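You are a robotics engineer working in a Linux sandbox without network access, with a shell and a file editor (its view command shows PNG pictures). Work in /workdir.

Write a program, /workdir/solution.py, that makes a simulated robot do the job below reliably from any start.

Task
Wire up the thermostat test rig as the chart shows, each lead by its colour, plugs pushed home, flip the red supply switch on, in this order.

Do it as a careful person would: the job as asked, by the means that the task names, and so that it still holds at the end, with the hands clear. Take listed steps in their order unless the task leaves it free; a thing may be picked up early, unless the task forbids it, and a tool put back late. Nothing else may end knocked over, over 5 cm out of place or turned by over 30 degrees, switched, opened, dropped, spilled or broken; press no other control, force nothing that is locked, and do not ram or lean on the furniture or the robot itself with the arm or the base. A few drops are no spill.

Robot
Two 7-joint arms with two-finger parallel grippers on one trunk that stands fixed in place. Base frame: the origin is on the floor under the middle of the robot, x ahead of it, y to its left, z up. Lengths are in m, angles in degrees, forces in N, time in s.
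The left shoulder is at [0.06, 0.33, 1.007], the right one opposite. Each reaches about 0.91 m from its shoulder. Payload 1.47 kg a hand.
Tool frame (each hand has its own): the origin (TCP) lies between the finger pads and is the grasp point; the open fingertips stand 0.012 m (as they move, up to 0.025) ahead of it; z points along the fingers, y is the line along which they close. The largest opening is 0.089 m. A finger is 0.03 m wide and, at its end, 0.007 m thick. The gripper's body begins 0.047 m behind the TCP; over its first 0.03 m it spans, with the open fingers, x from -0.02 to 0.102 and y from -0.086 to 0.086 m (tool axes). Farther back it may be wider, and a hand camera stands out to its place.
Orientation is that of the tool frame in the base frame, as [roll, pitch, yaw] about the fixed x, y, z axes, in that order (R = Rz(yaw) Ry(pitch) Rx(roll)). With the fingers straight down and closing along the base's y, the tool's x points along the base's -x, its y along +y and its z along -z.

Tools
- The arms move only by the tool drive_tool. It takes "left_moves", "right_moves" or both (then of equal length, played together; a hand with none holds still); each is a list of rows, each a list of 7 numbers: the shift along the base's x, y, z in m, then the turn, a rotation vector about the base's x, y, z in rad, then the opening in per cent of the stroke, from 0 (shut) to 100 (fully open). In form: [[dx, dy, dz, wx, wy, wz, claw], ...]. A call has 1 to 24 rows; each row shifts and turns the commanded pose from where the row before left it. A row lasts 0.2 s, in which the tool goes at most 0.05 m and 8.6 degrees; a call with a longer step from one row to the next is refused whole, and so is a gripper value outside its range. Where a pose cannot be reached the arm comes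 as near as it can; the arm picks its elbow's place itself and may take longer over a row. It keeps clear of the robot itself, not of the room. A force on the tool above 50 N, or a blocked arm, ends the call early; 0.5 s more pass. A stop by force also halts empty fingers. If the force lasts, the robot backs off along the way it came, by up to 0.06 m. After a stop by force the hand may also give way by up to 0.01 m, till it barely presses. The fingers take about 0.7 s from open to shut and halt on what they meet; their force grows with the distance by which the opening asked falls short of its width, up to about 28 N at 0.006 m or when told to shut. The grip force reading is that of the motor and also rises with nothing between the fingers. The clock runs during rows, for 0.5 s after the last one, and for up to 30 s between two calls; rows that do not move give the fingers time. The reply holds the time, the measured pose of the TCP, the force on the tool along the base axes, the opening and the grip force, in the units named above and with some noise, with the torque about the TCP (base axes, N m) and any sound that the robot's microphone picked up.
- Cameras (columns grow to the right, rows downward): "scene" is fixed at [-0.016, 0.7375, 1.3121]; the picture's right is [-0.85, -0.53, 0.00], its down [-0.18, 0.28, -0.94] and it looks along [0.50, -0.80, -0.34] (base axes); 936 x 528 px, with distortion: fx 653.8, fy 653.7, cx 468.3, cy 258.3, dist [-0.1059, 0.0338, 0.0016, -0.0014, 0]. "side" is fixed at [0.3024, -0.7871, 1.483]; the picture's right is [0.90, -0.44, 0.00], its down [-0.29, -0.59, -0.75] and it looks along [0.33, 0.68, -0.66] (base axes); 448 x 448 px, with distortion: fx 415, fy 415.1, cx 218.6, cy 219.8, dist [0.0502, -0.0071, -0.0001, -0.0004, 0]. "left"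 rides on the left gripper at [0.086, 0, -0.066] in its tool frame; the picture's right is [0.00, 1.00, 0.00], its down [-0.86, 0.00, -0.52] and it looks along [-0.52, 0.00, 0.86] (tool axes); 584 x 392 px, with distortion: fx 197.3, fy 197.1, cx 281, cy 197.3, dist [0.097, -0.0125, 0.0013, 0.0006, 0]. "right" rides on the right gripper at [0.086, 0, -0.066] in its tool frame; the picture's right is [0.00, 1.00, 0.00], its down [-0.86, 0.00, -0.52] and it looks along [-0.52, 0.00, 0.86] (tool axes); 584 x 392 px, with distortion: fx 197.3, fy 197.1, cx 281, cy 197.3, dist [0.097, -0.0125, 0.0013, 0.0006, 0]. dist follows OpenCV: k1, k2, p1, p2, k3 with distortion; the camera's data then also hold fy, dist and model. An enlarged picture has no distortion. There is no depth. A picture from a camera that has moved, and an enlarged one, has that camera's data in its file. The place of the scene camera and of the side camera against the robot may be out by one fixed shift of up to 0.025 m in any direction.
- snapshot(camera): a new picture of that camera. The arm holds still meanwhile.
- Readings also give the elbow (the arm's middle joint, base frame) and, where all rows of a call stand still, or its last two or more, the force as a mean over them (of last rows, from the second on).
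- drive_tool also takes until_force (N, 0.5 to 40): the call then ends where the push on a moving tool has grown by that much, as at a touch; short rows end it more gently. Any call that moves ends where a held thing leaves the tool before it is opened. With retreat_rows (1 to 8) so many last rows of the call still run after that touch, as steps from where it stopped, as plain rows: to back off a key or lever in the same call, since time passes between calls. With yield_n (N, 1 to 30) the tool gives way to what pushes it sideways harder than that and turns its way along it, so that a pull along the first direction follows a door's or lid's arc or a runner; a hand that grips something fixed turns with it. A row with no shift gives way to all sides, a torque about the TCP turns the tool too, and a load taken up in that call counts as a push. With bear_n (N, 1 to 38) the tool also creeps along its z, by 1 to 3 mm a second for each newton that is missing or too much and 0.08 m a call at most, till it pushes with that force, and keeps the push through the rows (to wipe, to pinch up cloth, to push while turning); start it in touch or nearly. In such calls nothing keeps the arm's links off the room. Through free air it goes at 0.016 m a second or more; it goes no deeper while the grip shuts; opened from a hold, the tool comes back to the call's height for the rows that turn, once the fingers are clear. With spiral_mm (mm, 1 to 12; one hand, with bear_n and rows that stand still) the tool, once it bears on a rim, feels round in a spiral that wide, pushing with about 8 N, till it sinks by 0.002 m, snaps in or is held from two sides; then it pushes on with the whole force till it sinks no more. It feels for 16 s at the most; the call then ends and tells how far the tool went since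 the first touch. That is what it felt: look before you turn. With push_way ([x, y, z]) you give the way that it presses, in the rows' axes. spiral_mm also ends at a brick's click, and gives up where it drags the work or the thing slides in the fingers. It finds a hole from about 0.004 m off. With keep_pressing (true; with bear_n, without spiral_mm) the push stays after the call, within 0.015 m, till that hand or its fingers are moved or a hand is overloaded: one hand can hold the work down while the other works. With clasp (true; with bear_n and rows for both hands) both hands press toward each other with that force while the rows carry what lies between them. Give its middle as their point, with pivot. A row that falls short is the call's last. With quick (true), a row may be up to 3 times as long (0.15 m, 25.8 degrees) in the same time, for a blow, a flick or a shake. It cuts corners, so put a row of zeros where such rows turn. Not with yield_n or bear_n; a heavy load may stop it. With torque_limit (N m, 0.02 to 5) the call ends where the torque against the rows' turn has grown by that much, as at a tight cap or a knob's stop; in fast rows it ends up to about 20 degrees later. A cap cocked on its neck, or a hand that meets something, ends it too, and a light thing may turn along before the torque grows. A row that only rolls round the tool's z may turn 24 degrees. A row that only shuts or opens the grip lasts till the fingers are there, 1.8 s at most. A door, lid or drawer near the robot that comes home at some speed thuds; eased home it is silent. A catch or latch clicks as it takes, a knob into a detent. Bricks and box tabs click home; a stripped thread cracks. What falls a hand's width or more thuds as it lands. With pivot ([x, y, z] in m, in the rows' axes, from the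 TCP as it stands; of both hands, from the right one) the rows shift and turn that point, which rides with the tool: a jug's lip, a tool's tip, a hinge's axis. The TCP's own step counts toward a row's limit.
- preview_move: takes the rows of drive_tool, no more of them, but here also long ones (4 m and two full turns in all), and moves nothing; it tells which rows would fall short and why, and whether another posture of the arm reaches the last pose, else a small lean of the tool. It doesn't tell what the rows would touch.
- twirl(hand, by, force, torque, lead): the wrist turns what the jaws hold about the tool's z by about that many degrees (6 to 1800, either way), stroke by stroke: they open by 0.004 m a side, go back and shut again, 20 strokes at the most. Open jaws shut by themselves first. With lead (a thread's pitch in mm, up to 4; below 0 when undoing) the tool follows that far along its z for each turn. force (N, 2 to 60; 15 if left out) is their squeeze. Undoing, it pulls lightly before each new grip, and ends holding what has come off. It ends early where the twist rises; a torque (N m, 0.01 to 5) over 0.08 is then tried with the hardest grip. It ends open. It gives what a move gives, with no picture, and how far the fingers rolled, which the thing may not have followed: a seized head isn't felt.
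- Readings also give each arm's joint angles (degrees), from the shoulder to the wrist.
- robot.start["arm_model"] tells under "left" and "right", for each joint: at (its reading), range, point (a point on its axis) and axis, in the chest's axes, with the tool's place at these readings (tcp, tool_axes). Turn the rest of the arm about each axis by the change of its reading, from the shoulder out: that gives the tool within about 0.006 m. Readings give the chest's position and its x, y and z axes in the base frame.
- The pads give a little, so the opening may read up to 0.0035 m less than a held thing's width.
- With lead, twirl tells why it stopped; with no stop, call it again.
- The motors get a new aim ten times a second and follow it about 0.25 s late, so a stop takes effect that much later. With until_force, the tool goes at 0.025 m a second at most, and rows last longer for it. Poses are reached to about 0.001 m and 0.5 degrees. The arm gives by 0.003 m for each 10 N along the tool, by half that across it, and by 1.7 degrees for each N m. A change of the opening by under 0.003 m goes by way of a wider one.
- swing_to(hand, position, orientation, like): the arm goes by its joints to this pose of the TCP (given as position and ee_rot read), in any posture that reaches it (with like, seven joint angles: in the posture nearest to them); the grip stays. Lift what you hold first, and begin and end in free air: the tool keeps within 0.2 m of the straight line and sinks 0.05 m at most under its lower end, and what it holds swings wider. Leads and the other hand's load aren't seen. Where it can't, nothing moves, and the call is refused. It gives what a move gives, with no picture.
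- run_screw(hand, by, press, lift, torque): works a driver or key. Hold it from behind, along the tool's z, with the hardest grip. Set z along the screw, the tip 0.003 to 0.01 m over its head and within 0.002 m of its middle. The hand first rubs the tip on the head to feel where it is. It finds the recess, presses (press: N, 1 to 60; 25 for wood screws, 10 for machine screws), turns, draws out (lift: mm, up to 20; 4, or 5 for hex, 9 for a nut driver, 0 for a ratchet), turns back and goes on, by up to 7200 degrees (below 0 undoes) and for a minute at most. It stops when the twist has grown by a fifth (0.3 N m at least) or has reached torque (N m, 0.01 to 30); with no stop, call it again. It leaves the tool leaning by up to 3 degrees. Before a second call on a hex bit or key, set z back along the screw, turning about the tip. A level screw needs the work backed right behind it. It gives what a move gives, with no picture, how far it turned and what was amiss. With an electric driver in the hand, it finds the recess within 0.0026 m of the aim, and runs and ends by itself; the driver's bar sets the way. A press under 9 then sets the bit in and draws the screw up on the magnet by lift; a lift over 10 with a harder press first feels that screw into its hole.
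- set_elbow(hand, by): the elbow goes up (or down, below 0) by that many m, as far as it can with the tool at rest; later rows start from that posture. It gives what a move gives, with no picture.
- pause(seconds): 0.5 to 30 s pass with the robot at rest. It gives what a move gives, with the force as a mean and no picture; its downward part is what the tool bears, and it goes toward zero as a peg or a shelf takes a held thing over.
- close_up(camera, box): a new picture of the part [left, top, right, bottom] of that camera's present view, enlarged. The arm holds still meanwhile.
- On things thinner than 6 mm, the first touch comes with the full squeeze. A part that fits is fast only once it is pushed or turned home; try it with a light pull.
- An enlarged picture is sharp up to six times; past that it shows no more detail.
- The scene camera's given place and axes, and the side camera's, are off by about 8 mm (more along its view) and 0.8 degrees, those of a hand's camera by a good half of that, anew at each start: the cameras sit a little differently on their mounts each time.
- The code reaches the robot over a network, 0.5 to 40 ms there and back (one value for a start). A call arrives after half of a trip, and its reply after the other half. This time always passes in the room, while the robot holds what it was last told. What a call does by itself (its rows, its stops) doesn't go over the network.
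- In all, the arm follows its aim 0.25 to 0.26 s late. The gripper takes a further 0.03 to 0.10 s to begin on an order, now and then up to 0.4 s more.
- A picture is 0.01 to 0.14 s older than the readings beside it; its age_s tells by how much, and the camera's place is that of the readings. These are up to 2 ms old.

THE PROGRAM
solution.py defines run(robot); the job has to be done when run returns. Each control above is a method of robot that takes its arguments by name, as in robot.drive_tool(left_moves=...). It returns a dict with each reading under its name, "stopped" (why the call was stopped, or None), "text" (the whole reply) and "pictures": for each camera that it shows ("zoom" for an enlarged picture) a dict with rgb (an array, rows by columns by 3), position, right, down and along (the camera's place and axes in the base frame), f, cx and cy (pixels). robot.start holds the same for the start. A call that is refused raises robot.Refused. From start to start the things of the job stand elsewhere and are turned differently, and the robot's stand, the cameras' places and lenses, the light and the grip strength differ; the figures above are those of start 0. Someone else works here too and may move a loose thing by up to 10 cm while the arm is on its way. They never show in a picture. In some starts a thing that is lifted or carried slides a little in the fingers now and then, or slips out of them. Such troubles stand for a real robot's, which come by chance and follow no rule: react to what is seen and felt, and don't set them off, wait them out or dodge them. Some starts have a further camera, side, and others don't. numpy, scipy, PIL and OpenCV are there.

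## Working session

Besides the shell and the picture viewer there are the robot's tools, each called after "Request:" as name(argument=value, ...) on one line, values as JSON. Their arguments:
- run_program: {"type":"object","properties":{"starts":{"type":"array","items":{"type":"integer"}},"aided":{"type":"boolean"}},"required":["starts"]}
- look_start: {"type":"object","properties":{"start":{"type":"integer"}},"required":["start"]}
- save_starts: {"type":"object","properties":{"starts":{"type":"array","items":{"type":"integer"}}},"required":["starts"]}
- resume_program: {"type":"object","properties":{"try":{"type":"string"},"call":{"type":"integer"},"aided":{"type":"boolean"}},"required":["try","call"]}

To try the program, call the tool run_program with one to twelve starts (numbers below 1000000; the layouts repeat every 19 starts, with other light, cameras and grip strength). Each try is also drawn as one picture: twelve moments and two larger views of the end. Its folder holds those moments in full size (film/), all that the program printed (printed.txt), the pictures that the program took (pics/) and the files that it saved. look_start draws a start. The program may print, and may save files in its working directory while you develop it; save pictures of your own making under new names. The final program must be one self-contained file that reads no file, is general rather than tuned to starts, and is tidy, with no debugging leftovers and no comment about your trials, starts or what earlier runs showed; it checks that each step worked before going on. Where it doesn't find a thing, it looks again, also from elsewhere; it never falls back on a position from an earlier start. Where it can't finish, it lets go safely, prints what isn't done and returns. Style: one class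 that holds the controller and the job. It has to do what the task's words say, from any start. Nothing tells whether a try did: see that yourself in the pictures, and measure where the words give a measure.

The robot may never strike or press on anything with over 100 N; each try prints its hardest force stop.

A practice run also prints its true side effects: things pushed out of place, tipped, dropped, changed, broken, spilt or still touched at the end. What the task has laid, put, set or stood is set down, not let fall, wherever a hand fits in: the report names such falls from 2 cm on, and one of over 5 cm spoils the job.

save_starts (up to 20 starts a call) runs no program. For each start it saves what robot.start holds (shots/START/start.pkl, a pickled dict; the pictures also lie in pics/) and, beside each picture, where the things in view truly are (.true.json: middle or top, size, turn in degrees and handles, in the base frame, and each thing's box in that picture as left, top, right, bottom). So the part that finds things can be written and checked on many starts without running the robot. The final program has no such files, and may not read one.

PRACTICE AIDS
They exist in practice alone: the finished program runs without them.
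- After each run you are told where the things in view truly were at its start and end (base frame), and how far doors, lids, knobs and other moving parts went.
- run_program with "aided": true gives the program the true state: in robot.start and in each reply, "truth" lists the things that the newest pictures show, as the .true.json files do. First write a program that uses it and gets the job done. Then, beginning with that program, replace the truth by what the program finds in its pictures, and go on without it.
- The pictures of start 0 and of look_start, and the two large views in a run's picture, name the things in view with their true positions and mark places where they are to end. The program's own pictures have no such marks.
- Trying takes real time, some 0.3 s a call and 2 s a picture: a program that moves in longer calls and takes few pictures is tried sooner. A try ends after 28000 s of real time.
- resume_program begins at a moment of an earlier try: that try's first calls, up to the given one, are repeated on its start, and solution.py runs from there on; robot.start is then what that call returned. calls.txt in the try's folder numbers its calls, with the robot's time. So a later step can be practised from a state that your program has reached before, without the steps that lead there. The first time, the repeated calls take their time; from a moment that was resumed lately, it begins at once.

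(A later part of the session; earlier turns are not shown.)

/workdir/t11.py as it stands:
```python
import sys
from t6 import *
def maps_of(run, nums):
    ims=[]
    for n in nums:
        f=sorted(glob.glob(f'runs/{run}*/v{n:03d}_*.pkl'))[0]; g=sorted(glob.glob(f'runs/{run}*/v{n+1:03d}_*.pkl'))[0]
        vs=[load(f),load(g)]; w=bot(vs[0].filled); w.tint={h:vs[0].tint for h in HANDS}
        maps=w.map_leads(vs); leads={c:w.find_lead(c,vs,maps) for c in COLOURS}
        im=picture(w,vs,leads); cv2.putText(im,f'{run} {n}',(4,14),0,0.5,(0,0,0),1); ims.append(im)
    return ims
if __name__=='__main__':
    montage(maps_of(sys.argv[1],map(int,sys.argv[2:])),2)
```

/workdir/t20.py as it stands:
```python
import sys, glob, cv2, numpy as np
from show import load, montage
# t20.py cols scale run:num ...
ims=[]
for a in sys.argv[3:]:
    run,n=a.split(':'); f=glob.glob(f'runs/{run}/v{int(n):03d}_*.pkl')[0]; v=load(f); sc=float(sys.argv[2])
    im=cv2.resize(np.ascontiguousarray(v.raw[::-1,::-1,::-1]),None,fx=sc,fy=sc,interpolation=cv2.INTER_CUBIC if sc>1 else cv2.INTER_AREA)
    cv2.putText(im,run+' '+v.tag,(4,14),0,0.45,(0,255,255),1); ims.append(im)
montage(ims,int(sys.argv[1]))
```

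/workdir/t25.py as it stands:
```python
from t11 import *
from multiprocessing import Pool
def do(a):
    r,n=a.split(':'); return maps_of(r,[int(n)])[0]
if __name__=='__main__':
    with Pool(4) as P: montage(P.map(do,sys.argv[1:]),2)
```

View /workdir/view/a.png

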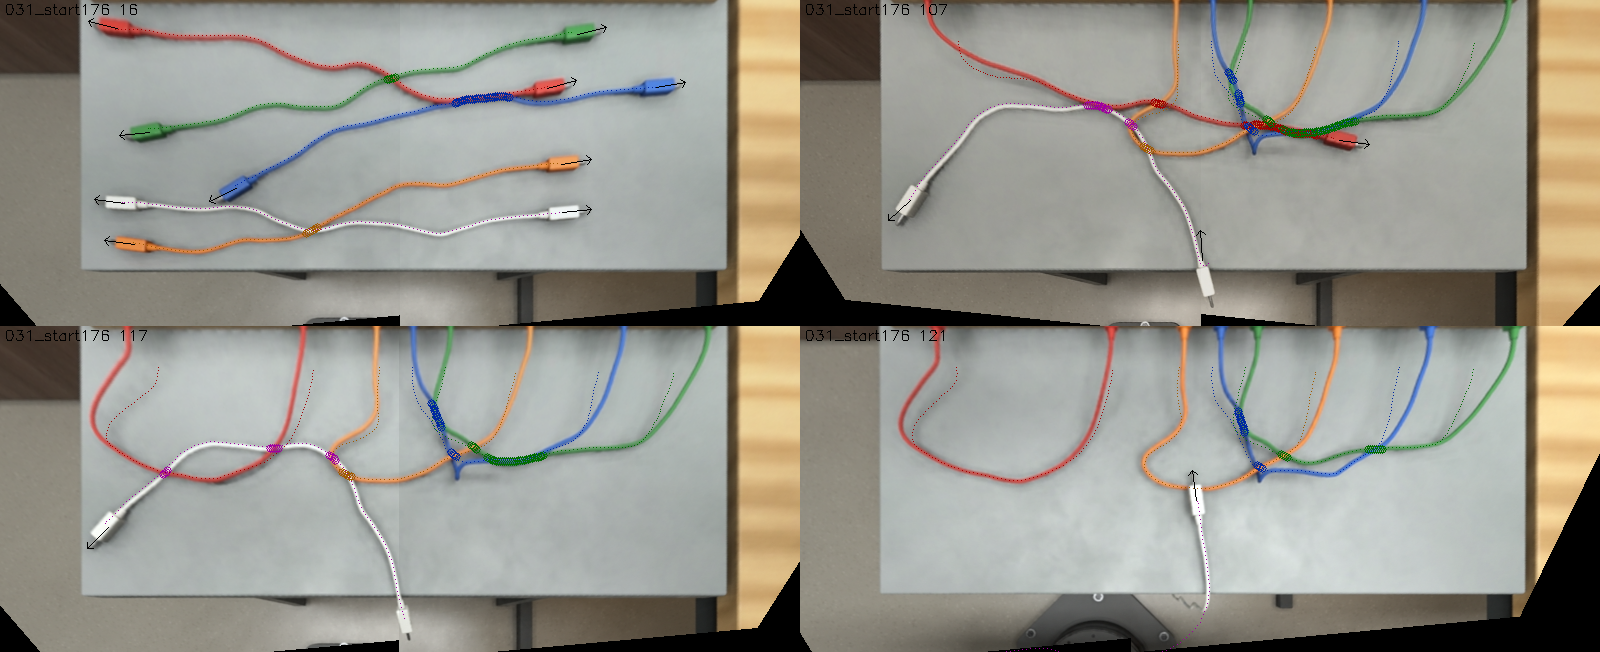

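```bash
cd /workdir; sed -n 748,762p core.py; echo ......; sed -n 1010,1300p core.py
```

```text
                        beyond=0.03) for socket in sockets]
        fits = [self.fit_plug(guess, [views[int(guess.centre[1] < eye[1])]], [0.004, 0.004, 0.0007, 3, 2, 10])
                for guess in (self.spot_plugs(maps, colour) if len(sockets) < 2 else [])]
        plugs = [plug for plug in fits if plug.support > 0.3 and outside(plug.centre, TABLE) < 0.003
                 and all(length(plug.centre - boot.centre) > 0.025 for boot in boots)]
        plugs.sort(key=lambda plug: -plug.score - plug.support)
        lead = Record(colour=colour, sockets=sockets, plugs=[None, None], line=None, points=map_points(own > 0.5))
        if not boots + plugs:
            lead.points = at_height(eye, lead.points, TABLE_Z + CABLE)
            return lead
        start, *goals = boots + plugs
        line, goal = self.trace_cable(maps, colour, start, goals)
        plain = [plug for plug in plugs if plug is not start and plug.support > 0.7 and plug.score > 1.05]
        goal = goal or (plain[0] if plain else None)
        lead.plugs = [None if sockets else start, goal if len(sockets) < 2 else None]
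......
        pose = self.pose(hand)
        seen.axes = turn(pose[3], seen.rise, pose[5])
        held = self.in_hand(seen, pose)
        held.centre[1] = 0.0
        return held

    def lead_along(self, hand, *waypoints):
        """Takes a lead through the waypoints. Returns whether it got through.

        A lead that pulls twice at the same place is caught; the hand then gives it slack.
        """
        poses, stop = np.array(self.steps(self.pose(hand), waypoints, 0.005, 3.0)), -np.inf
        first = 1
        while self.move(hand, *poses[first:], step=0.007, swing=4.0, until_force=TUG):
            if self.width(hand) < 0.001:
                return False
            here = np.argmin(length((poses - self.pose(hand)) * [1, 1, 1, 0.001, 0.001, 0.001]))
            if here < stop + 5:
                self.note("the lead is caught")
                self.move(hand, *poses[max(here - 8, min(here, 4)):here + 1][::-1])
                return False
            stop, first = here, max(here - 2, min(here + 1, 2))
            self.move(hand, poses[first])
        return True

    def carry(self, hand, held, centre):
        """Carries the held plug to just over or before a point. Returns whether it got there; else the hand is empty."""
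        way = self.way_to_place(held, self.pose(hand), centre)
        arrived = self.lead_along(hand, *way[:-1])
        if self.width(hand) < 0.009:
            self.note(f"the {held.colour} plug slipped out of the fingers")
            self.let_go(hand)
            return False
        if not arrived:
            self.caught.add(held.colour)
            self.lower(hand)
        return arrived

    def lower(self, hand, gap=0.019):
        """Lowers what the hand holds till it, or the fingers, touch the table, and lets go."""
        pose = self.pose(hand)
        tips = pose[:3] + grid([-FINGER, FINGER], [-0.018, 0.018], [TIP]).reshape(-1, 3) @ tool_axes(pose).T
        low = shifted(pose, z=TABLE_Z + 0.001 - tips[:, 2].min())
        if pose[2] < low[2] + 0.02 or not self.move(hand, shifted(low, z=0.016), step=0.004, until_force=4):
            self.move(hand, low, step=0.0015, until_force=4)
        self.let_go(hand, gap)

    def let_go(self, hand, gap=0.019):
        """Opens the fingers a little and takes them up and away."""
        self.set_gap(hand, gap)
        self.move(hand, shifted(raised(self.pose(hand), 0.024), x=-0.004), step=0.008)

    def lay_down(self, hand, held, places):
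        """Lays the held plug on the first of the places that the hand reaches, else where the hand is."""
        self.note(f"laying the {held.colour} plug down for a new grip")
        place = next((p for p in places if self.reaches(hand, self.way_to_place(held, self.pose(hand), p))), None)
        if place is None or self.carry(hand, held, place):
            self.lower(hand)

    # ---------------------------------------------------------------- bringing a plug into the open

    def dragged(self, chain, targets):
        """Where the first point of a chain ends up when its last point is drawn straight to each target."""
        links = length(np.diff(chain, axis=0))
        chains = np.repeat(chain[None], len(targets), axis=0)
        for share in np.linspace(0, 1, 17)[1:]:
            chains[:, -1] = chain[-1] + share * (targets - chain[-1])
            for i in reversed(range(len(links))):
                chains[:, i] = chains[:, i + 1] + links[i] * unit(chains[:, i] - chains[:, i + 1])
        return chains[:, 0]

    def keeps_aside(self, tether, pulls):
        """Whether each pull on a tether's first point leaves all of it to one side; else it curls round a finger."""
        points, ways = tether[1:] - tether[0], unit(pulls)
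        along, aside = points @ ways.T, points @ (ways[:, ::-1] * [-1, 1]).T
        passed = along < length(pulls) + 0.02
        return ~(passed & (aside * np.sign(aside[-1]) < 0.3 * along - 0.015)).any(axis=0)

    def cable_spots(self, end):
        """The points of a lead's line at which its cable can be gripped: their number, heading and a cost."""
        for i in range(25, len(end.line) - 25, 5):
            spot, chord = end.line[i], end.line[i + 8] - end.line[i - 8]
            if (spot[2] > TABLE_Z + 0.014 or length(chord) < 0.029 or 0.002 * i < end.snare + 0.02
                    or end.shown[i - 3:i + 4].mean() < 0.5 or outside(spot, WORK_AREA) > 0.045
                    or any(length(spot[:2] - place) < 0.025 for place in self.barred)):
                continue
            strands = np.vstack([*end.strands, end.line[:i - 25], end.line[i + 25:]])
            off_points, off_strands = (np.abs((points - spot) @ turn(bearing(chord)))[:, :2].max(axis=1)
                                       for points in (end.clutter, strands))
            strand_near = np.interp(off_strands.min(initial=1.0) - FINGER, [0.003, 0.009], [2.5, 0.0])
            yield i, bearing(chord), np.sum(off_points < FINGER + 0.002) / 25.0 + strand_near

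    def draws(self, end):
        """Ways to bring a lead's end into the open, the best first.

        Each has the spot at which the cable is taken, its heading there, the goal to which it is drawn, the apex
        of the way there and the turn by which the fingers stay in the middle of its bend.
        """
        line, found = end.line[:, :2].copy(), []
        edge = np.flatnonzero(outside(line[:130], TABLE) > 0.003).max(initial=0) * (end.plug is None)
        line[:edge] = line[edge] + np.outer(np.arange(edge, 0, -1), 0.002 * unit(line[edge] - line[edge + 10]))
        targets = grid(*(np.linspace(*WORK_AREA[:, i], count) for i, count in enumerate((9, 30))), [0])
        targets = targets.reshape(-1, 3)[:, :2]
        high = end.clutter[end.clutter[:, 2] > TABLE_Z + 0.03][::8, :2]
        links, tethers = length(np.diff(end.line, axis=0)), line[-1] - targets
        for i, heading, spot_cost in self.cable_spots(end):
            spot, along = line[i], turn(heading)[:2, 0]
            pulls, slack = targets - spot, links[i:].sum() - length(tethers)
            usable = (unit(pulls) @ along > 0.1) & (length(pulls) > 0.03) & self.keeps_aside(line[i::5], pulls)
            if end.tied:  # the cable needs room to turn back to its socket
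                usable &= (slack > 0.025 + 0.02 * length(unit(tethers) - along)) & (length(tethers) > 0.09)
            if not usable.any():
                continue
            goals, pulls = targets[usable], pulls[usable]
            plugs = self.dragged(line[i % 10:i + 1:10], goals)
            share = np.clip((high - spot) @ pulls.T / length(pulls) ** 2, 0, 1)
            in_way = (length(high[:, None] - spot - share[..., None] * pulls) < 0.02).any(axis=0)
            astray = np.maximum(self.astray(end.socket, plugs), 0)
            cost = (spot_cost + crowding(end.clutter, plugs, 0.023) / 60.0 + crowding(end.clutter, goals, 0.025) / 200.0
                    + 6.0 * in_way + 3.0 * length(pulls) + 100 * outside(plugs, WORK_AREA) + 30 * astray * (end.snare > 0)
                    + 80 * np.maximum(end.snare + 0.04 - length(plugs - line[0]), 0) + 6.0 * slack[usable] * end.tied)
            goal = goals[cost.argmin()]
            apex = np.array([*(7 * spot + goal) / 8, 0.02])
            if edge:  # an end that hangs off the table is hoisted over its edge
                apex[:2] = WORK_AREA[1, 0] - 0.01, (goal[1] + 2 * (line[-1, 1] if end.tied else spot[1])) / 3
                headroom = (links[i:].sum() - 0.02) ** 2 - length(apex[:2] - line[-1]) ** 2 * end.tied
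                apex[2] = np.sqrt(np.clip(headroom, 0.02 ** 2, 0.16 ** 2))
            middle = bearing(unit(line[-1] - goal) + unit(goal - line[i - 20]))
            found.append(Record(cost=cost.min(), spot=spot, heading=heading, goal=goal, apex=apex,
                                turn=wrap(middle - heading)))
        return sorted(found, key=lambda draw: draw.cost)

    def onto_cable(self, hand, colour, grasp):
        """A grasp shifted sideways onto the cable that the hand sees below it."""
        spot, axes = np.array([*grasp[:2], TABLE_Z + CABLE / 2]), turn(grasp[3])
        view, across = self.look(hand, spot, 130), np.arange(-0.025, 0.0251, 0.0005)
        strip = sample(view, likeness(view.rgb, colour), spot + grid(np.linspace(-0.006, 0.006, 7), across, [0]) @ axes.T)
        profile = np.nan_to_num(strip).mean(axis=0)
        ridge = gaussian_filter1d(profile, 3) - gaussian_filter1d(profile, 12)
        return shifted(grasp, *axes[:, 1] * across[np.argmax(ridge * (1 - (across / 0.028) ** 2))])

    def shed(self, hand, origin):
        """Takes the open fingers up and, tips first, back toward where a draw began: a bend that clings drops off."""
        pose = self.pose(hand)
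        way = origin - pose[:2]
        step = way * min(0.5, 0.07 / length(way))
        ahead, aside = unit(way) @ turn(pose[3])[:2, :2]
        for tilt in (40, 25, 0):
            tipped = np.array([*(pose[:2] + step), 0.055, pose[3], tilt * ahead, tilt * aside])
            if self.clearance(tipped, self.gap[hand]) > 0.01 and self.reaches(hand, [tipped]):
                self.move(hand, shifted(pose, *step / 4, 0.045 - pose[2]), tipped, shifted(tipped, z=0.03),
                          step=0.012, swing=5.0)
                return

    def draw(self, hand, colour, way):
        """Grips a cable and draws it along a way: a pose high up, the grasp, the apex and where it is laid down."""
        high, grasp, apex, drawn = way
        self.note(f"drawing the {colour} lead into the open with the {hand} hand")
        self.gap[hand] = CABLE_GAP
        if not self.approach(hand, high):
            return False
        grasp = self.onto_cable(hand, colour, grasp)
        if self.clearance(grasp, CABLE_GAP) < 0.001 or not self.close_on(hand, grasp):
            return False
        if not 0.001 < self.width(hand) < 0.007:
            self.note(f"the fingers shut on {1000 * self.width(hand):.1f} mm, which is not one cable")
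            self.let_go(hand)
            return False
        through = self.lead_along(hand, raised(grasp, 0.012), apex, raised(drawn, 0.04))
        self.lower(hand, 0.028)
        self.shed(hand, grasp[:2])
        return through

    def draw_out(self, end):
        """Takes a lead by its cable and draws its end into the open. Returns whether there was a way to try."""
        for draw in self.draws(end)[:10] if end.line is not None else ():
            for hand in sorted(HANDS, key=lambda hand: -HANDS[hand] * (draw.spot[1] + draw.goal[1] + 0.04)):
                yaw = HANDS[hand] * ((HANDS[hand] * (draw.heading + draw.turn / 2) + 15) % 180 - 15) - draw.turn / 2
                grasp = np.array([*draw.spot, TABLE_Z + TIP + 0.0006, yaw, 0.0, 0.0])
                apex = np.array([*draw.apex, yaw + draw.turn / 8, 0.0, 0.0])
                drawn = np.array([*draw.goal, grasp[2], yaw + draw.turn, 0.0, 0.0])
                high = np.array([min(grasp[0], -0.08), grasp[1], 0.08, *grasp[3:]])
                if min(self.clearance(grasp, CABLE_GAP), self.clearance(drawn, 0.028)) > 0.003 and self.reaches(
                        hand, [high, grasp, apex, raised(drawn, 0.04), drawn]):
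                    if self.draw(hand, self.colour[end.socket], (high, grasp, apex, drawn)):
                        self.caught.discard(self.colour[end.socket])
                    else:
                        self.barred.append(draw.spot)
                    return True
        return False

    def touch_pose(self, plug, hand, lean):
        """The pose at which the shut fingers, leaning away from the rig, rest on a plug with their outer edge."""
        side = HANDS[hand]
        pose = np.array([min(plug.centre[0] + 0.001, -0.0135), plug.centre[1], LYING_Z, 90.0 * side, 0.0, -lean * side])
        return shifted(pose, *(np.array([0.0, 0.0, BODY[2]]) - tool_axes(pose) @ [0.0, 0.007 * side, TIP]))

    def sweep(self, plug):
        """Slides a plug that lies near the rig away from it under the fingertips. Returns whether that was tried."""
        if plug.centre[0] < WORK_AREA[1, 0]:
            return False
        for lean, hand in product((25, 32, 40), sorted(HANDS, key=lambda hand: -HANDS[hand] * plug.centre[1])):
            touch = self.touch_pose(plug, hand, lean)
            way = [*self.way_to_grasp(touch), touch, shifted(touch, x=-0.04)]
            if min(self.clearance(touch, 0.0), self.clearance(way[1], 0.02)) > 0.0012 and self.reaches(hand, way):
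                self.note(f"sliding the {plug.colour} plug away from the rig with the {hand} hand")
                self.gap[hand] = 0.02
                seen = self.examine(hand, plug, touch)
                if seen:
                    touch = self.touch_pose(seen, hand, lean)
                    self.set_gap(hand, 0.0)
                    self.move(hand, shifted(raised(touch, 0.015), x=-0.002), shifted(touch, z=0.004), step=0.008)
                    self.settle(hand, shifted(touch, z=0.004))
                    self.move(hand, shifted(touch, z=-0.009), step=0.0007, until_force=3)
                    pose = self.pose(hand)
                    self.move(hand, pose, pose, shifted(pose, x=-0.04), step=0.002, bear_n=3, push_way=[0, 0, -1])
                    self.move(hand, raised(self.pose(hand), 0.03), step=0.01)
                return True
        return False

    # ---------------------------------------------------------------- plugging in

    def check_hold(self, hand, held):
        """Looks at the plug in the fingers. Returns the view and how it sits, or None if it has slid too far."""
        pose = self.pose(hand)
        guess = self.at_pose(held, pose)
        view = self.look(hand, guess.centre + 0.008 * guess.axes[:, 0], 130)
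        seen = self.search_plug(guess, [view], [0.002, 0.001, 0.0015, 4, 4, 0.7], 1)
        slide = length(seen.centre - guess.centre)
        tilt = np.degrees(length(seen.axes[:, 0] - guess.axes[:, 0]))
        if slide > 0.0045 or tilt > 10 or seen.support < 0.25:
            self.note(f"the {held.colour} plug has slid in the fingers")
            return view, None
        return view, self.in_hand(seen, pose) if slide > 0.0015 and seen.end_support > 0.5 else held

    def push(self, hand, distance, force):
        """Pushes the held plug toward the rig, then takes the load off. Returns whether it snapped home."""
        self.move(hand, shifted(self.pose(hand), x=distance), step=max(0.0012, distance / 23), until_force=force)
        snapped = self.heard("snap")
        load = -self.state[f"{hand}_ft_force"][0]
        if load > 4:
            self.move(hand, shifted(self.pose(hand), x=-(load - 2) / 2500))
        return snapped

    def is_crossed(self, plug, view):
        """Whether the view shows a lead of another colour across the pin of a plug."""
        ahead = plug.centre + grid(np.arange(0.018, 0.044, 0.001), [-0.003, 0, 0.003], [0.003]) @ plug.axes.T
        return any((sample(view, likeness(view.rgb, ink), ahead) > 0.6).all(axis=1).any()
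                   for ink in INKS if ink != plug.colour)

    def come_over(self, hand, ready):
        """Backs the held plug, nose down, off a cable on its pin, and brings it down before its socket from above."""
        self.note("taking the plug over what is in its way")
        back, near = shifted(ready, x=-0.08) - [0, 0, 0, 0, 20, 0], shifted(ready, x=0.010)
        self.lead_along(hand, back, shifted(back, z=0.055), shifted(near, z=0.055), near)

    def insert(self, hand, held, socket):
        """Feeds the plug, held before its socket, into it. Returns False if it is still held and not in."""
        pin, yaw = PIN[held.colour], 360.0 * round(self.pose(hand)[3] / 360.0)
        for attempt, rise in enumerate((0.0, 0.0, 0.002, -0.002)):
            ready = self.holding_pose(held, self.before(socket), yaw)
            self.move(hand, ready, step=0.008)
            self.settle(hand, ready)
            view, held = self.check_hold(hand, held)
            if held is None or not self.is_at(hand, ready):
                return False
            if attempt % 2 == 0 and self.is_crossed(self.at_pose(held, ready), view):
                self.come_over(hand, ready)
                continue
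            mouth = self.find_rings(view, [socket], 0.003).get(socket, np.array([0.0, SOCKET_Y[socket], 0.0]))
            start = self.holding_pose(held, mouth + [-BODY[0] - pin - 0.003, 0, rise], yaw)
            self.move(hand, start, step=0.008)
            self.settle(hand, start)
            snapped = self.push(hand, pin + 0.013, 15)
            entered = self.at_pose(held, self.pose(hand)).centre[0] + BODY[0] + pin > 0.0035
            if entered and not snapped and self.width(hand) > 0.009:
                snapped = self.push(hand, 0.012, 22)
            if snapped:
                self.home.add(socket)
            if snapped or entered or self.width(hand) < 0.009:
                return True
            self.move(hand, shifted(self.pose(hand), x=-0.012), step=0.006)
        return False

    def plug_in(self, hand, held, socket, places):
        """Lets go of the held plug in its socket or, failing that, on one of the places. Returns whether it is in."""
        if not self.insert(hand, held, socket):
            self.lay_down(hand, held, places)
            return False
        self.let_go(hand)
        return True
```

```bash
cd /workdir; sed -n 1300,1505p core.py
```

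```text
        return True

    def seating_view(self, socket):
        return self.eye_pose(np.array([-0.13, SOCKET_Y[socket], 0.145]), 0.0, 15.0)

    def seating(self, hand, socket):
        """Looks at a socket from above and notes whether it has a plug, fully in. Returns that plug, or None."""
        guess = Record(colour=self.colour[socket], centre=np.array([-BODY[0], SOCKET_Y[socket], 0.0]), axes=np.eye(3))
        pose = self.seating_view(socket)
        pose[3] = 360.0 * round(self.pose(hand)[3] / 360.0)
        self.move(hand, pose)
        plug = self.search_plug(guess, [self.look(hand, guess.centre, 100)], [0.004, 0.001, 0.0002, 10, 0.5, 2], 2)
        present = plug.support > 0.4 and abs(plug.centre[1] - guess.centre[1]) < 0.003
        _, depth = self.seat.setdefault(socket, (hand, plug.centre[0]))
        stands_out = plug.centre[0] < max(guess.centre[0] - SEATED, depth - CREEP) and plug.end_support > 0.4
        (self.filled.add if present else self.filled.discard)(socket)
        if not present or stands_out or socket not in self.home:
            self.home.discard(socket)
            del self.seat[socket]
        return plug if present else None

    def press_home(self, hand, plug, socket):
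        """Grips a plug that sits in its socket anew, farther back, and pushes it home."""
        grasps = (self.grasp_pose(plug, Record(pitch=pitch, gap=0.019, lift=0.001, lean=0, nose=0.008))
                  for pitch in (8, 18, 28))
        grasp = next((g for g in grasps if self.reaches(hand, [raised(g, 0.04), g, shifted(g, x=0.02)])), None)
        if grasp is None:
            return
        self.note(f"pressing the plug in {socket} home")
        self.gap[hand] = 0.019
        if self.move(hand, raised(grasp, 0.04)) or not self.close_on(hand, grasp):
            return
        standoff, start = -BODY[0] - plug.centre[0], self.pose(hand)[0]
        if self.width(hand) < 0.009:
            self.let_go(hand)
        elif self.push(hand, standoff + 0.013, 22) or standoff - (self.pose(hand)[0] - start) < SEATED - 0.0006:
            self.home.add(socket)
            self.let_go(hand)
        else:
            self.replug(hand, self.in_hand(plug, grasp), socket)

    def replug(self, hand, held, socket):
        """Pulls out the held plug, which something keeps from going home, and plugs it in anew."""
        self.note(f"the plug in {socket} does not go home")
        ready = self.holding_pose(held, self.before(socket), 360.0 * round(self.pose(hand)[3] / 360.0))
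        if self.move(hand, shifted(self.pose(hand), x=-0.022), step=0.002, until_force=22):
            self.let_go(hand)
            return
        self.come_over(hand, ready)
        self.plug_in(hand, held, socket, [np.array([-0.09, SOCKET_Y[socket], LYING_Z])])

    def inspect(self, socket):
        """Looks at a socket, with the hand that filled it or the nearer one, and presses its plug home if need be."""
        nearer = "left" if SOCKET_Y[socket] + self.rig[1] > 0 else "right"
        hand = self.seat[socket][0] if socket in self.seat else nearer
        self.make_room(hand)
        if self.pose(hand)[2] > 0.14 or abs(self.pose(hand)[3]) > 30:
            self.travel(hand, shifted(self.seating_view(socket), x=-0.09, z=0.05))
        plug = self.seating(hand, socket)
        if plug is None:
            self.note(f"there is no plug in {socket}")
        elif socket not in self.home:
            self.press_home(hand, plug, socket)
            self.seating(hand, socket)

    def next_end(self, socket):
        """The end that is meant for a socket, or first the loose end of another plugged lead.

        That is one that lies across it, or one too near the rig for a firm grip, whose cable more loops would cover.
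        """
        leads = self.survey("left" if self.side(socket) > 0 else "right", self.tries[socket])
        end = self.free_end(leads, socket)
        loose = [self.free_end(leads, other) for other in ORDER
                 if other not in self.filled and self.partner(other) in self.filled and self.tries[other] < 5]
        across = [other for other in loose if other.socket in end.uppermost and not other.snare]
        cramped = [other for other in loose if other.plug and not any(grip.firm for grip in self.grips(other.plug))]
        return [*across, *cramped, end][0]

    def work_on(self, end):
        """Does the next thing that brings a socket its plug: plugging it in, or first making that possible."""
        socket, colour, tries = end.socket, self.colour[end.socket], self.tries[end.socket]
        if end.plug is None:
            self.note(f"the {colour} plug for {socket} is not in sight")
            if tries > 0:
                self.draw_out(end)
            return
        # Fingers that lean far tend to ride over the plug as they shut.
        grips = [grip for grip in self.grips(end.plug) if abs(grip.lean) <= (18 if tries < 6 else 21)]
        free = [grip for grip in grips if grip.hindrance < 2.0 + 0.5 * tries]
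        balked = length(self.balked.pop(socket, np.inf) - end.plug.centre) < 0.012
        if not grips and tries % 2 and self.sweep(end.plug):
            return
        snared = colour in self.caught or (end.snare > 0 and tries < 5)
        if (not free or balked or snared) and self.draw_out(end):
            return
        if balked and self.sweep(end.plug):
            return
        self.caught.discard(colour)
        grips, places = free or grips[:4], self.resting_places(end)
        planned = self.plan(end.plug, [grip for grip in grips if grip.firm], self.before(socket), 0.045)
        direct = planned is not None
        for place in places:
            planned = planned or self.plan(end.plug, grips, place, 0.0)
        if planned is None:
            self.note(f"no hand reaches the {colour} plug")
            if not self.sweep(end.plug):
                self.draw_out(end)
            return
        hand, grip = planned
        self.note(f"taking the {colour} plug for {socket} with the {hand} hand")
        held = self.take(hand, end.plug, grip)
        if held is None:
            self.balked[socket] = end.plug.centre
        elif not direct or self.width(hand) > 0.0131 or abs(self.pose(hand)[5]) > 10.5:
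            self.lay_down(hand, held, places)
        elif self.carry(hand, held, self.before(socket)) and self.plug_in(hand, held, socket, places):
            self.seating(hand, socket)
            if socket in self.home:
                self.note(f"the {colour} plug is home in {socket}")

    def wire_up(self):
        """Fills all sockets, and looks them over till none needs more work. Returns whether all plugs are home."""
        for _ in range(55):
            waiting = [socket for socket in ORDER if socket not in self.home]
            if not waiting:
                seats = dict(self.seat)
                for socket in sorted(SOCKET_Y, key=lambda socket: seats[socket][0]):
                    self.inspect(socket)
                if self.seat == seats:
                    break
                continue
            socket = min(waiting, key=lambda socket: self.tries[socket] // 8)
            if self.tries[socket] >= 16:
                break
            if socket in self.filled:
                self.inspect(socket)
            else:
                end = self.next_end(socket)
                socket = end.socket
                self.work_on(end)
            self.tries[socket] += 1
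        return len(self.home) == len(SOCKET_Y)

    # ---------------------------------------------------------------- the switch

    def lamp_lit(self, view):
        """Whether the supply's lamp, a dark spot on its lid while off, is brighter than the lid."""
        span = np.linspace(-0.008, 0.008, 33)
        lid = np.nan_to_num(sample(view, view.rgb[..., 1].copy(), LAMP + grid(span, span, [0])))
        return cv2.blur(lid, (7, 7))[9:-9, 9:-9].min() > 0.8 * np.median(lid) > 0

    def switch_on(self):
        """Presses the rocker's far half down with the shut fingers, till its lamp is lit."""
        for hand, pitch in (("left", 24), ("left", 36), ("right", 24), ("left", 45), ("right", 40)):
            press = np.array([*(ROCKER_ON - turn(0.0, pitch) @ DOWN @ [FINGER, 0, TIP]), 0.0, pitch, 0.0])
            lookout = self.aimed_pose(ROCKER_ON, 0.19, 15.0 * HANDS[hand], pitch - 6)
            self.make_room(hand)
            self.travel(hand, shifted(lookout, x=-0.08, z=0.03))
            if not self.reaches(hand, [lookout, shifted(press, z=0.03), shifted(press, z=-0.008)]):
                continue
            self.gap[hand] = 0.0
            self.move(hand, lookout, shifted(press, z=0.03), rest=2)
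            self.move(hand, shifted(press, z=0.007), step=0.01)
            self.settle(hand, shifted(press, z=0.007))
            self.move(hand, shifted(press, z=-0.007), step=0.001, until_force=7)
            self.move(hand, shifted(press, z=0.03), step=0.015)
            self.gap[hand] = STROKE
            self.move(hand, lookout)
            if self.lamp_lit(self.look(hand, LAMP, 110)):
                self.switched_on = True
                self.note("the supply is switched on")
                return

    # ---------------------------------------------------------------- the job

    def finish(self):
        """Lays down what a hand still holds, takes both hands clear and tells what is not done."""
        for hand in HANDS if self.rig.any() else ():
            try:
                if self.gap[hand] == 0.0 and self.width(hand) > 0.002:
                    self.lower(hand)
                self.park(hand)
            except self.robot.Refused as refusal:
                self.note(f"the {hand} hand could not be parked: {refusal}")
        for socket in ORDER:
            if socket not in self.home:
                self.note(f"not done: no plug is home in {socket}")
        if not self.switched_on:
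            self.note("not done: the supply is not switched on")

    def run(self):
        try:
            self.find_rig()
            self.calibrate()
            self.read_chart()
            if self.wire_up():
                self.switch_on()
        except (RuntimeError, self.robot.Refused) as error:
            self.note(f"stopping: {error}")
        finally:
            self.finish()


def run(robot):
    RigWirer(robot).run()
```

```bash
cd /workdir; python3 t25.py 031_start176:48 031_start176:54 031_start176:58 031_start176:62 031_start176:68 031_start176:72 031_start176:80 031_start176:85
```

```text
(no output)
```

View /workdir/view/a.png

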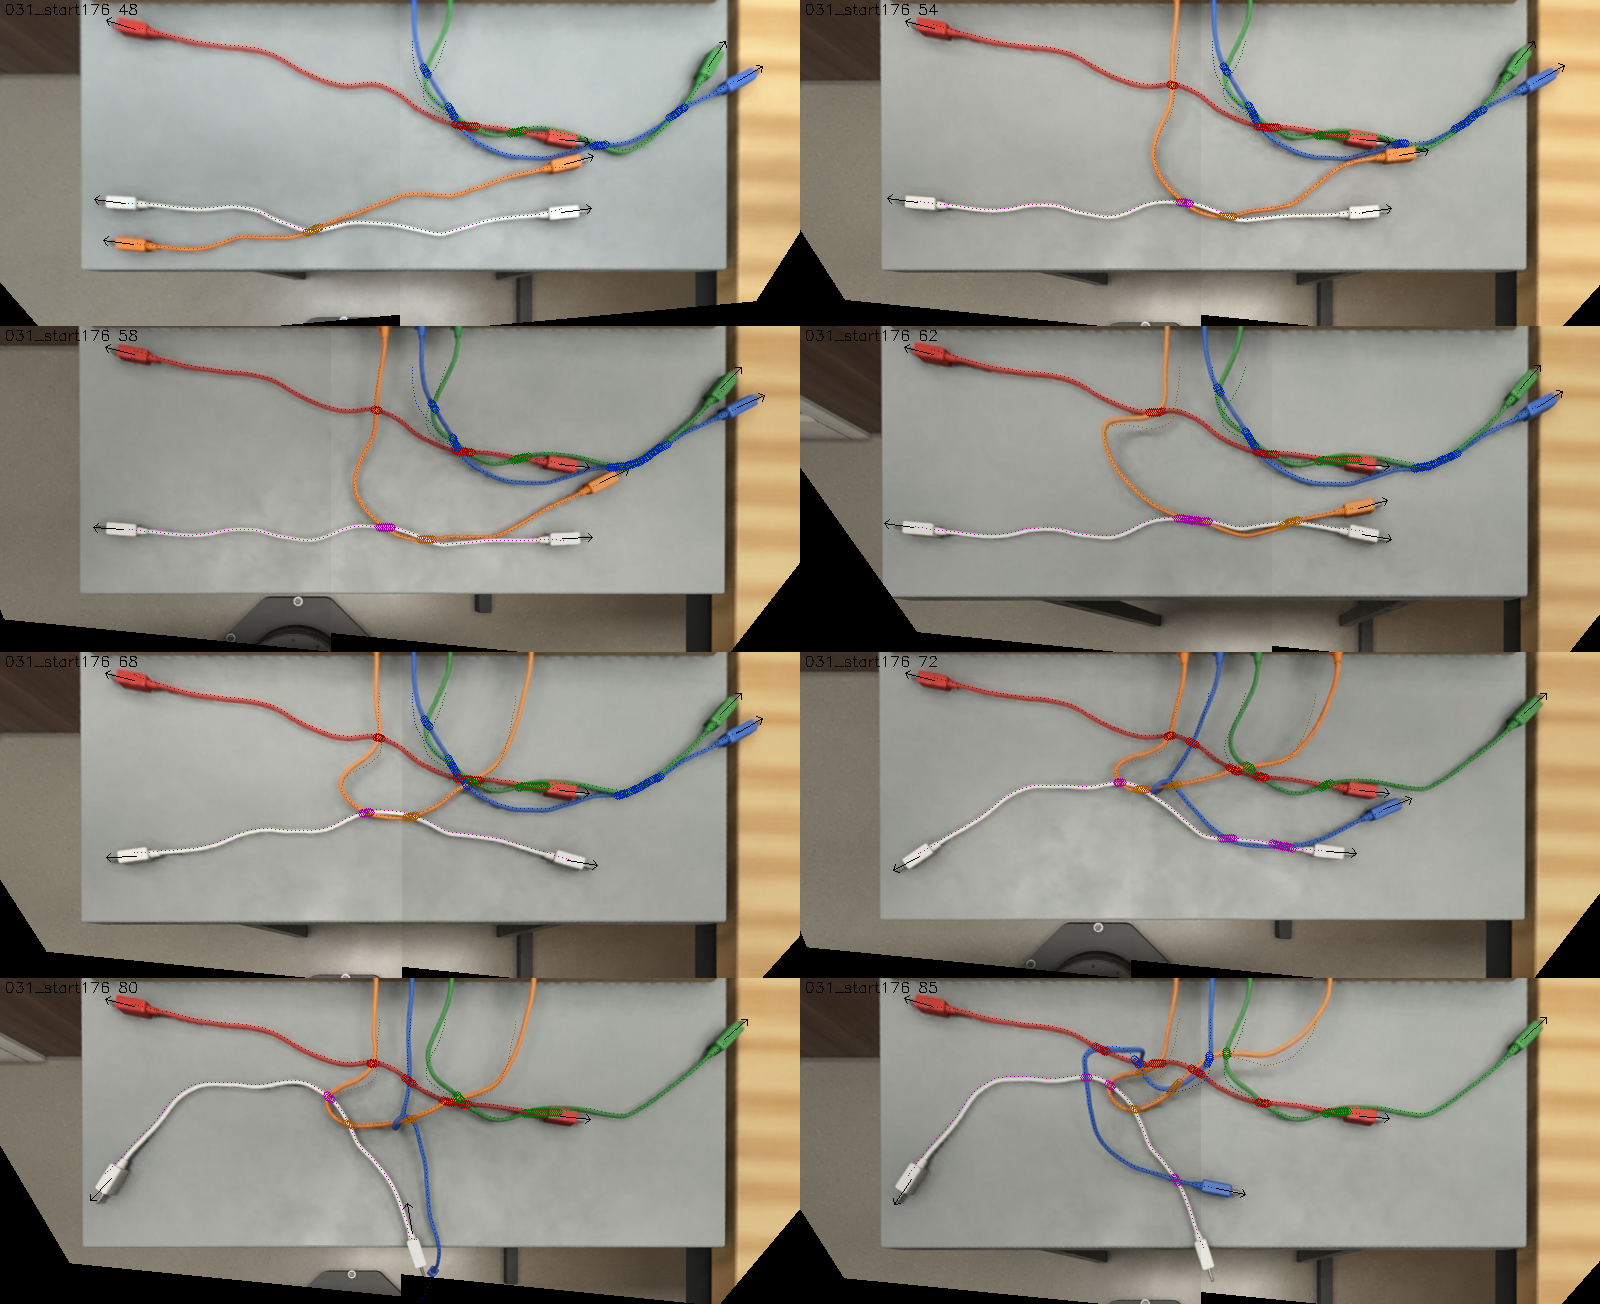

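```bash
cd /workdir; grep -n -A44 '547.6 s' runs/031_start176/printed.txt | cut -c1-250; python3 t25.py 031_start176:72 031_start176:76; cp view/a.png view/b.png; python3 t20.py 3 1 031_start176:70 031_start176:71 031_start176:78 031_start176:79 031_start176:119 031_start176:120
```

```text
124:[ 547.6 s] the orange plug is home in HEATER
125-  survey v068 t=551.9 try 0: r L450 (-33,245,75) (-143,-180,-94); o L438 ; g L426 (-67,-341,-43); b L438 (-86,-357,-59); w L450 (-209,243,92) (-213,-188,-99)
126-    end for FAN snare 0.114 ['ALARM'] plug (array([ -86.1, -357.5]), 1.36, 0.9)
127-    grips 14 least hindrance 0.57
128-    draws 16 [(array([-161.2, -147.4]), 87, array([-147.5,    7.2]), -54, 8.1), (array([-146.1, -235.9]), 95, array([-220. ,  -32.4]), -40, 8.9)]
129-[ 551.9 s] drawing the blue lead into the open with the right hand
130-    cable shift [0. 0.]
131-    closed True width 0.0035 off [-0.4  0.9 -0.1] [ 0.2 -0.   0.3] F [-0.1, 0.0, -0.2] grip 27.8
132-    lower from [-148.4    6.7   20.4] w 0.0035 F [-0.1, -0.4, 0.3]
133-      >> 579.1 lower stopped in row 11 (right hand): FORCE; the commanded pose now lies on the row's line, as far along as the tool got
134-    shed [-147.   23.   32.]
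135-  survey v072 t=593.8 try 1: r L444 (-33,245,75) (-143,-180,-95); o L426 ; g L426 (-66,-345,-49); b L366 (-162,-204,-68); w L444 (-209,260,119) (-204,-147,-95)
136-    end for FAN snare 0.0 [] plug (array([-162.3, -203.8]), 1.39, 0.97)
137-    grips 14 least hindrance 0.21
138-    plan to [ -40. -220.    0.] ('right', {'pitch': 5.0, 'gap': 0.018, 'lift': 0.001, 'lean': 0.0, 'nose': 0.004, 'hold': 0.689, 'hindrance': 1.72, 'firm': 1.0, 'cost': 2.04}, 'yaw', -68)
139-[ 593.8 s] taking the blue plug for FAN with the right hand
140-     v075_examine blue at [-163.1 -205.7  -41.1] shift [ 1.5 -1.4 -1.1] turn [-0.5 -0.5  1.8] rise -0.3 sup 0.99 0.98
141-      >> 608.0 close_on stopped in row 6 (right hand): FORCE; the commanded pose now lies on the row's line, as far along as the tool got
142-[ 608.0 s] something lies under the fingers
143-    closed False width 0.018 off [ 1.2  0.7 10.2] [ 0.3 -0.4  0. ] F [-1.0, 0.6, 0.7] grip 0.1
144-  survey v076 t=612.8 try 2: r L450 (-33,246,75) (-143,-181,-94); o L438 ; g L444 (-66,-345,-43); b L378 (-163,-205,-62); w L450 (-209,260,121) (-204,-148,-91)
145-    end for FAN snare 0.0 [] plug (array([-162.5, -204.6]), 1.37, 0.97)
146-    grips 14 least hindrance 0.05
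147-    draws 15 [(array([-196.4,  -98.4]), 92, array([-220. ,    7.2]), -47, 4.0), (array([-196.6,  -88.3]), 90, array([-201.9,   27.1]), -54, 4.7)]
148-[ 612.8 s] drawing the blue lead into the open with the right hand
149-    cable shift [-4.  -0.1]
150-    closed True width 0.0036 off [ 0.5  1.4 -0.4] [-0.1 -0.1 -0. ] F [-1.0, 0.5, 0.5] grip 27.1
151-    lower from [-219.9    7.6   19.7] w 0.0036 F [0.0, -1.0, 0.0]
152-    shed [-136.   21.   33.]
153-     v082_seating orange at [-15.    0.1  -0. ] shift [-0.   0.1 -0. ] turn [ 0.2  0.1 -0.1] rise -0.1 sup 1.00 1.00
154-  survey v081 t=662.9 try 3: r L450 (-33,245,76) (-143,-181,-94); o L438 ; g L432 (-66,-345,-48); b L414 ; w L444 (-205,268,137) (-260,-33,9)
155-    end for FAN snare 0.0 [] plug None
156-[ 662.9 s] the blue plug for FAN is not in sight
157-    draws 11 [(array([-236.7,  -50.3]), 10, array([ -75. , -171.2]), 15, 1.9), (array([-256.2,  -55.2]), 15, array([ -75., -191.]), 10, 3.3)]
158-[ 662.9 s] drawing the blue lead into the open with the left hand
159-    cable shift [-0.2  1.5]
160-    closed True width 0.0031 off [-0.5  0.8 -0.2] [-0.2 -0.2  0.1] F [-0.1, -0.9, 0.0] grip 27.6
161-    lower from [-73.7  86.3  19.5] w 0.0031 F [-0.7, 0.1, 0.2]
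162-      >> 699.3 lower stopped in row 12 (left hand): FORCE; the commanded pose now lies on the row's line, as far along as the tool got
163-    shed [-19. -20. -35.]
164-  survey v085 t=715.3 try 4: r L450 (-33,247,75) (-143,-180,-94); o L426 ; g L432 (-65,-345,-47); b L444 (-215,-37,-101); w L444 (-206,268,145)
165-    end for FAN snare 0.0 [] plug (array([-214.8,  -37. ]), 1.3, 1.0)
166-    grips 14 least hindrance 0.0
167-    plan to [ -40. -220.    0.] ('right', {'pitch': 5.0, 'gap': 0.023, 'lift': 0.001, 'lean': 0.0, 'nose': 0.004, 'hold': 0.678, 'hindrance': 0.0, 'firm': 1.0, 'cost': 0.12}, 'yaw', -101)
168-[ 715.3 s] taking the blue plug for FAN with the right hand
```

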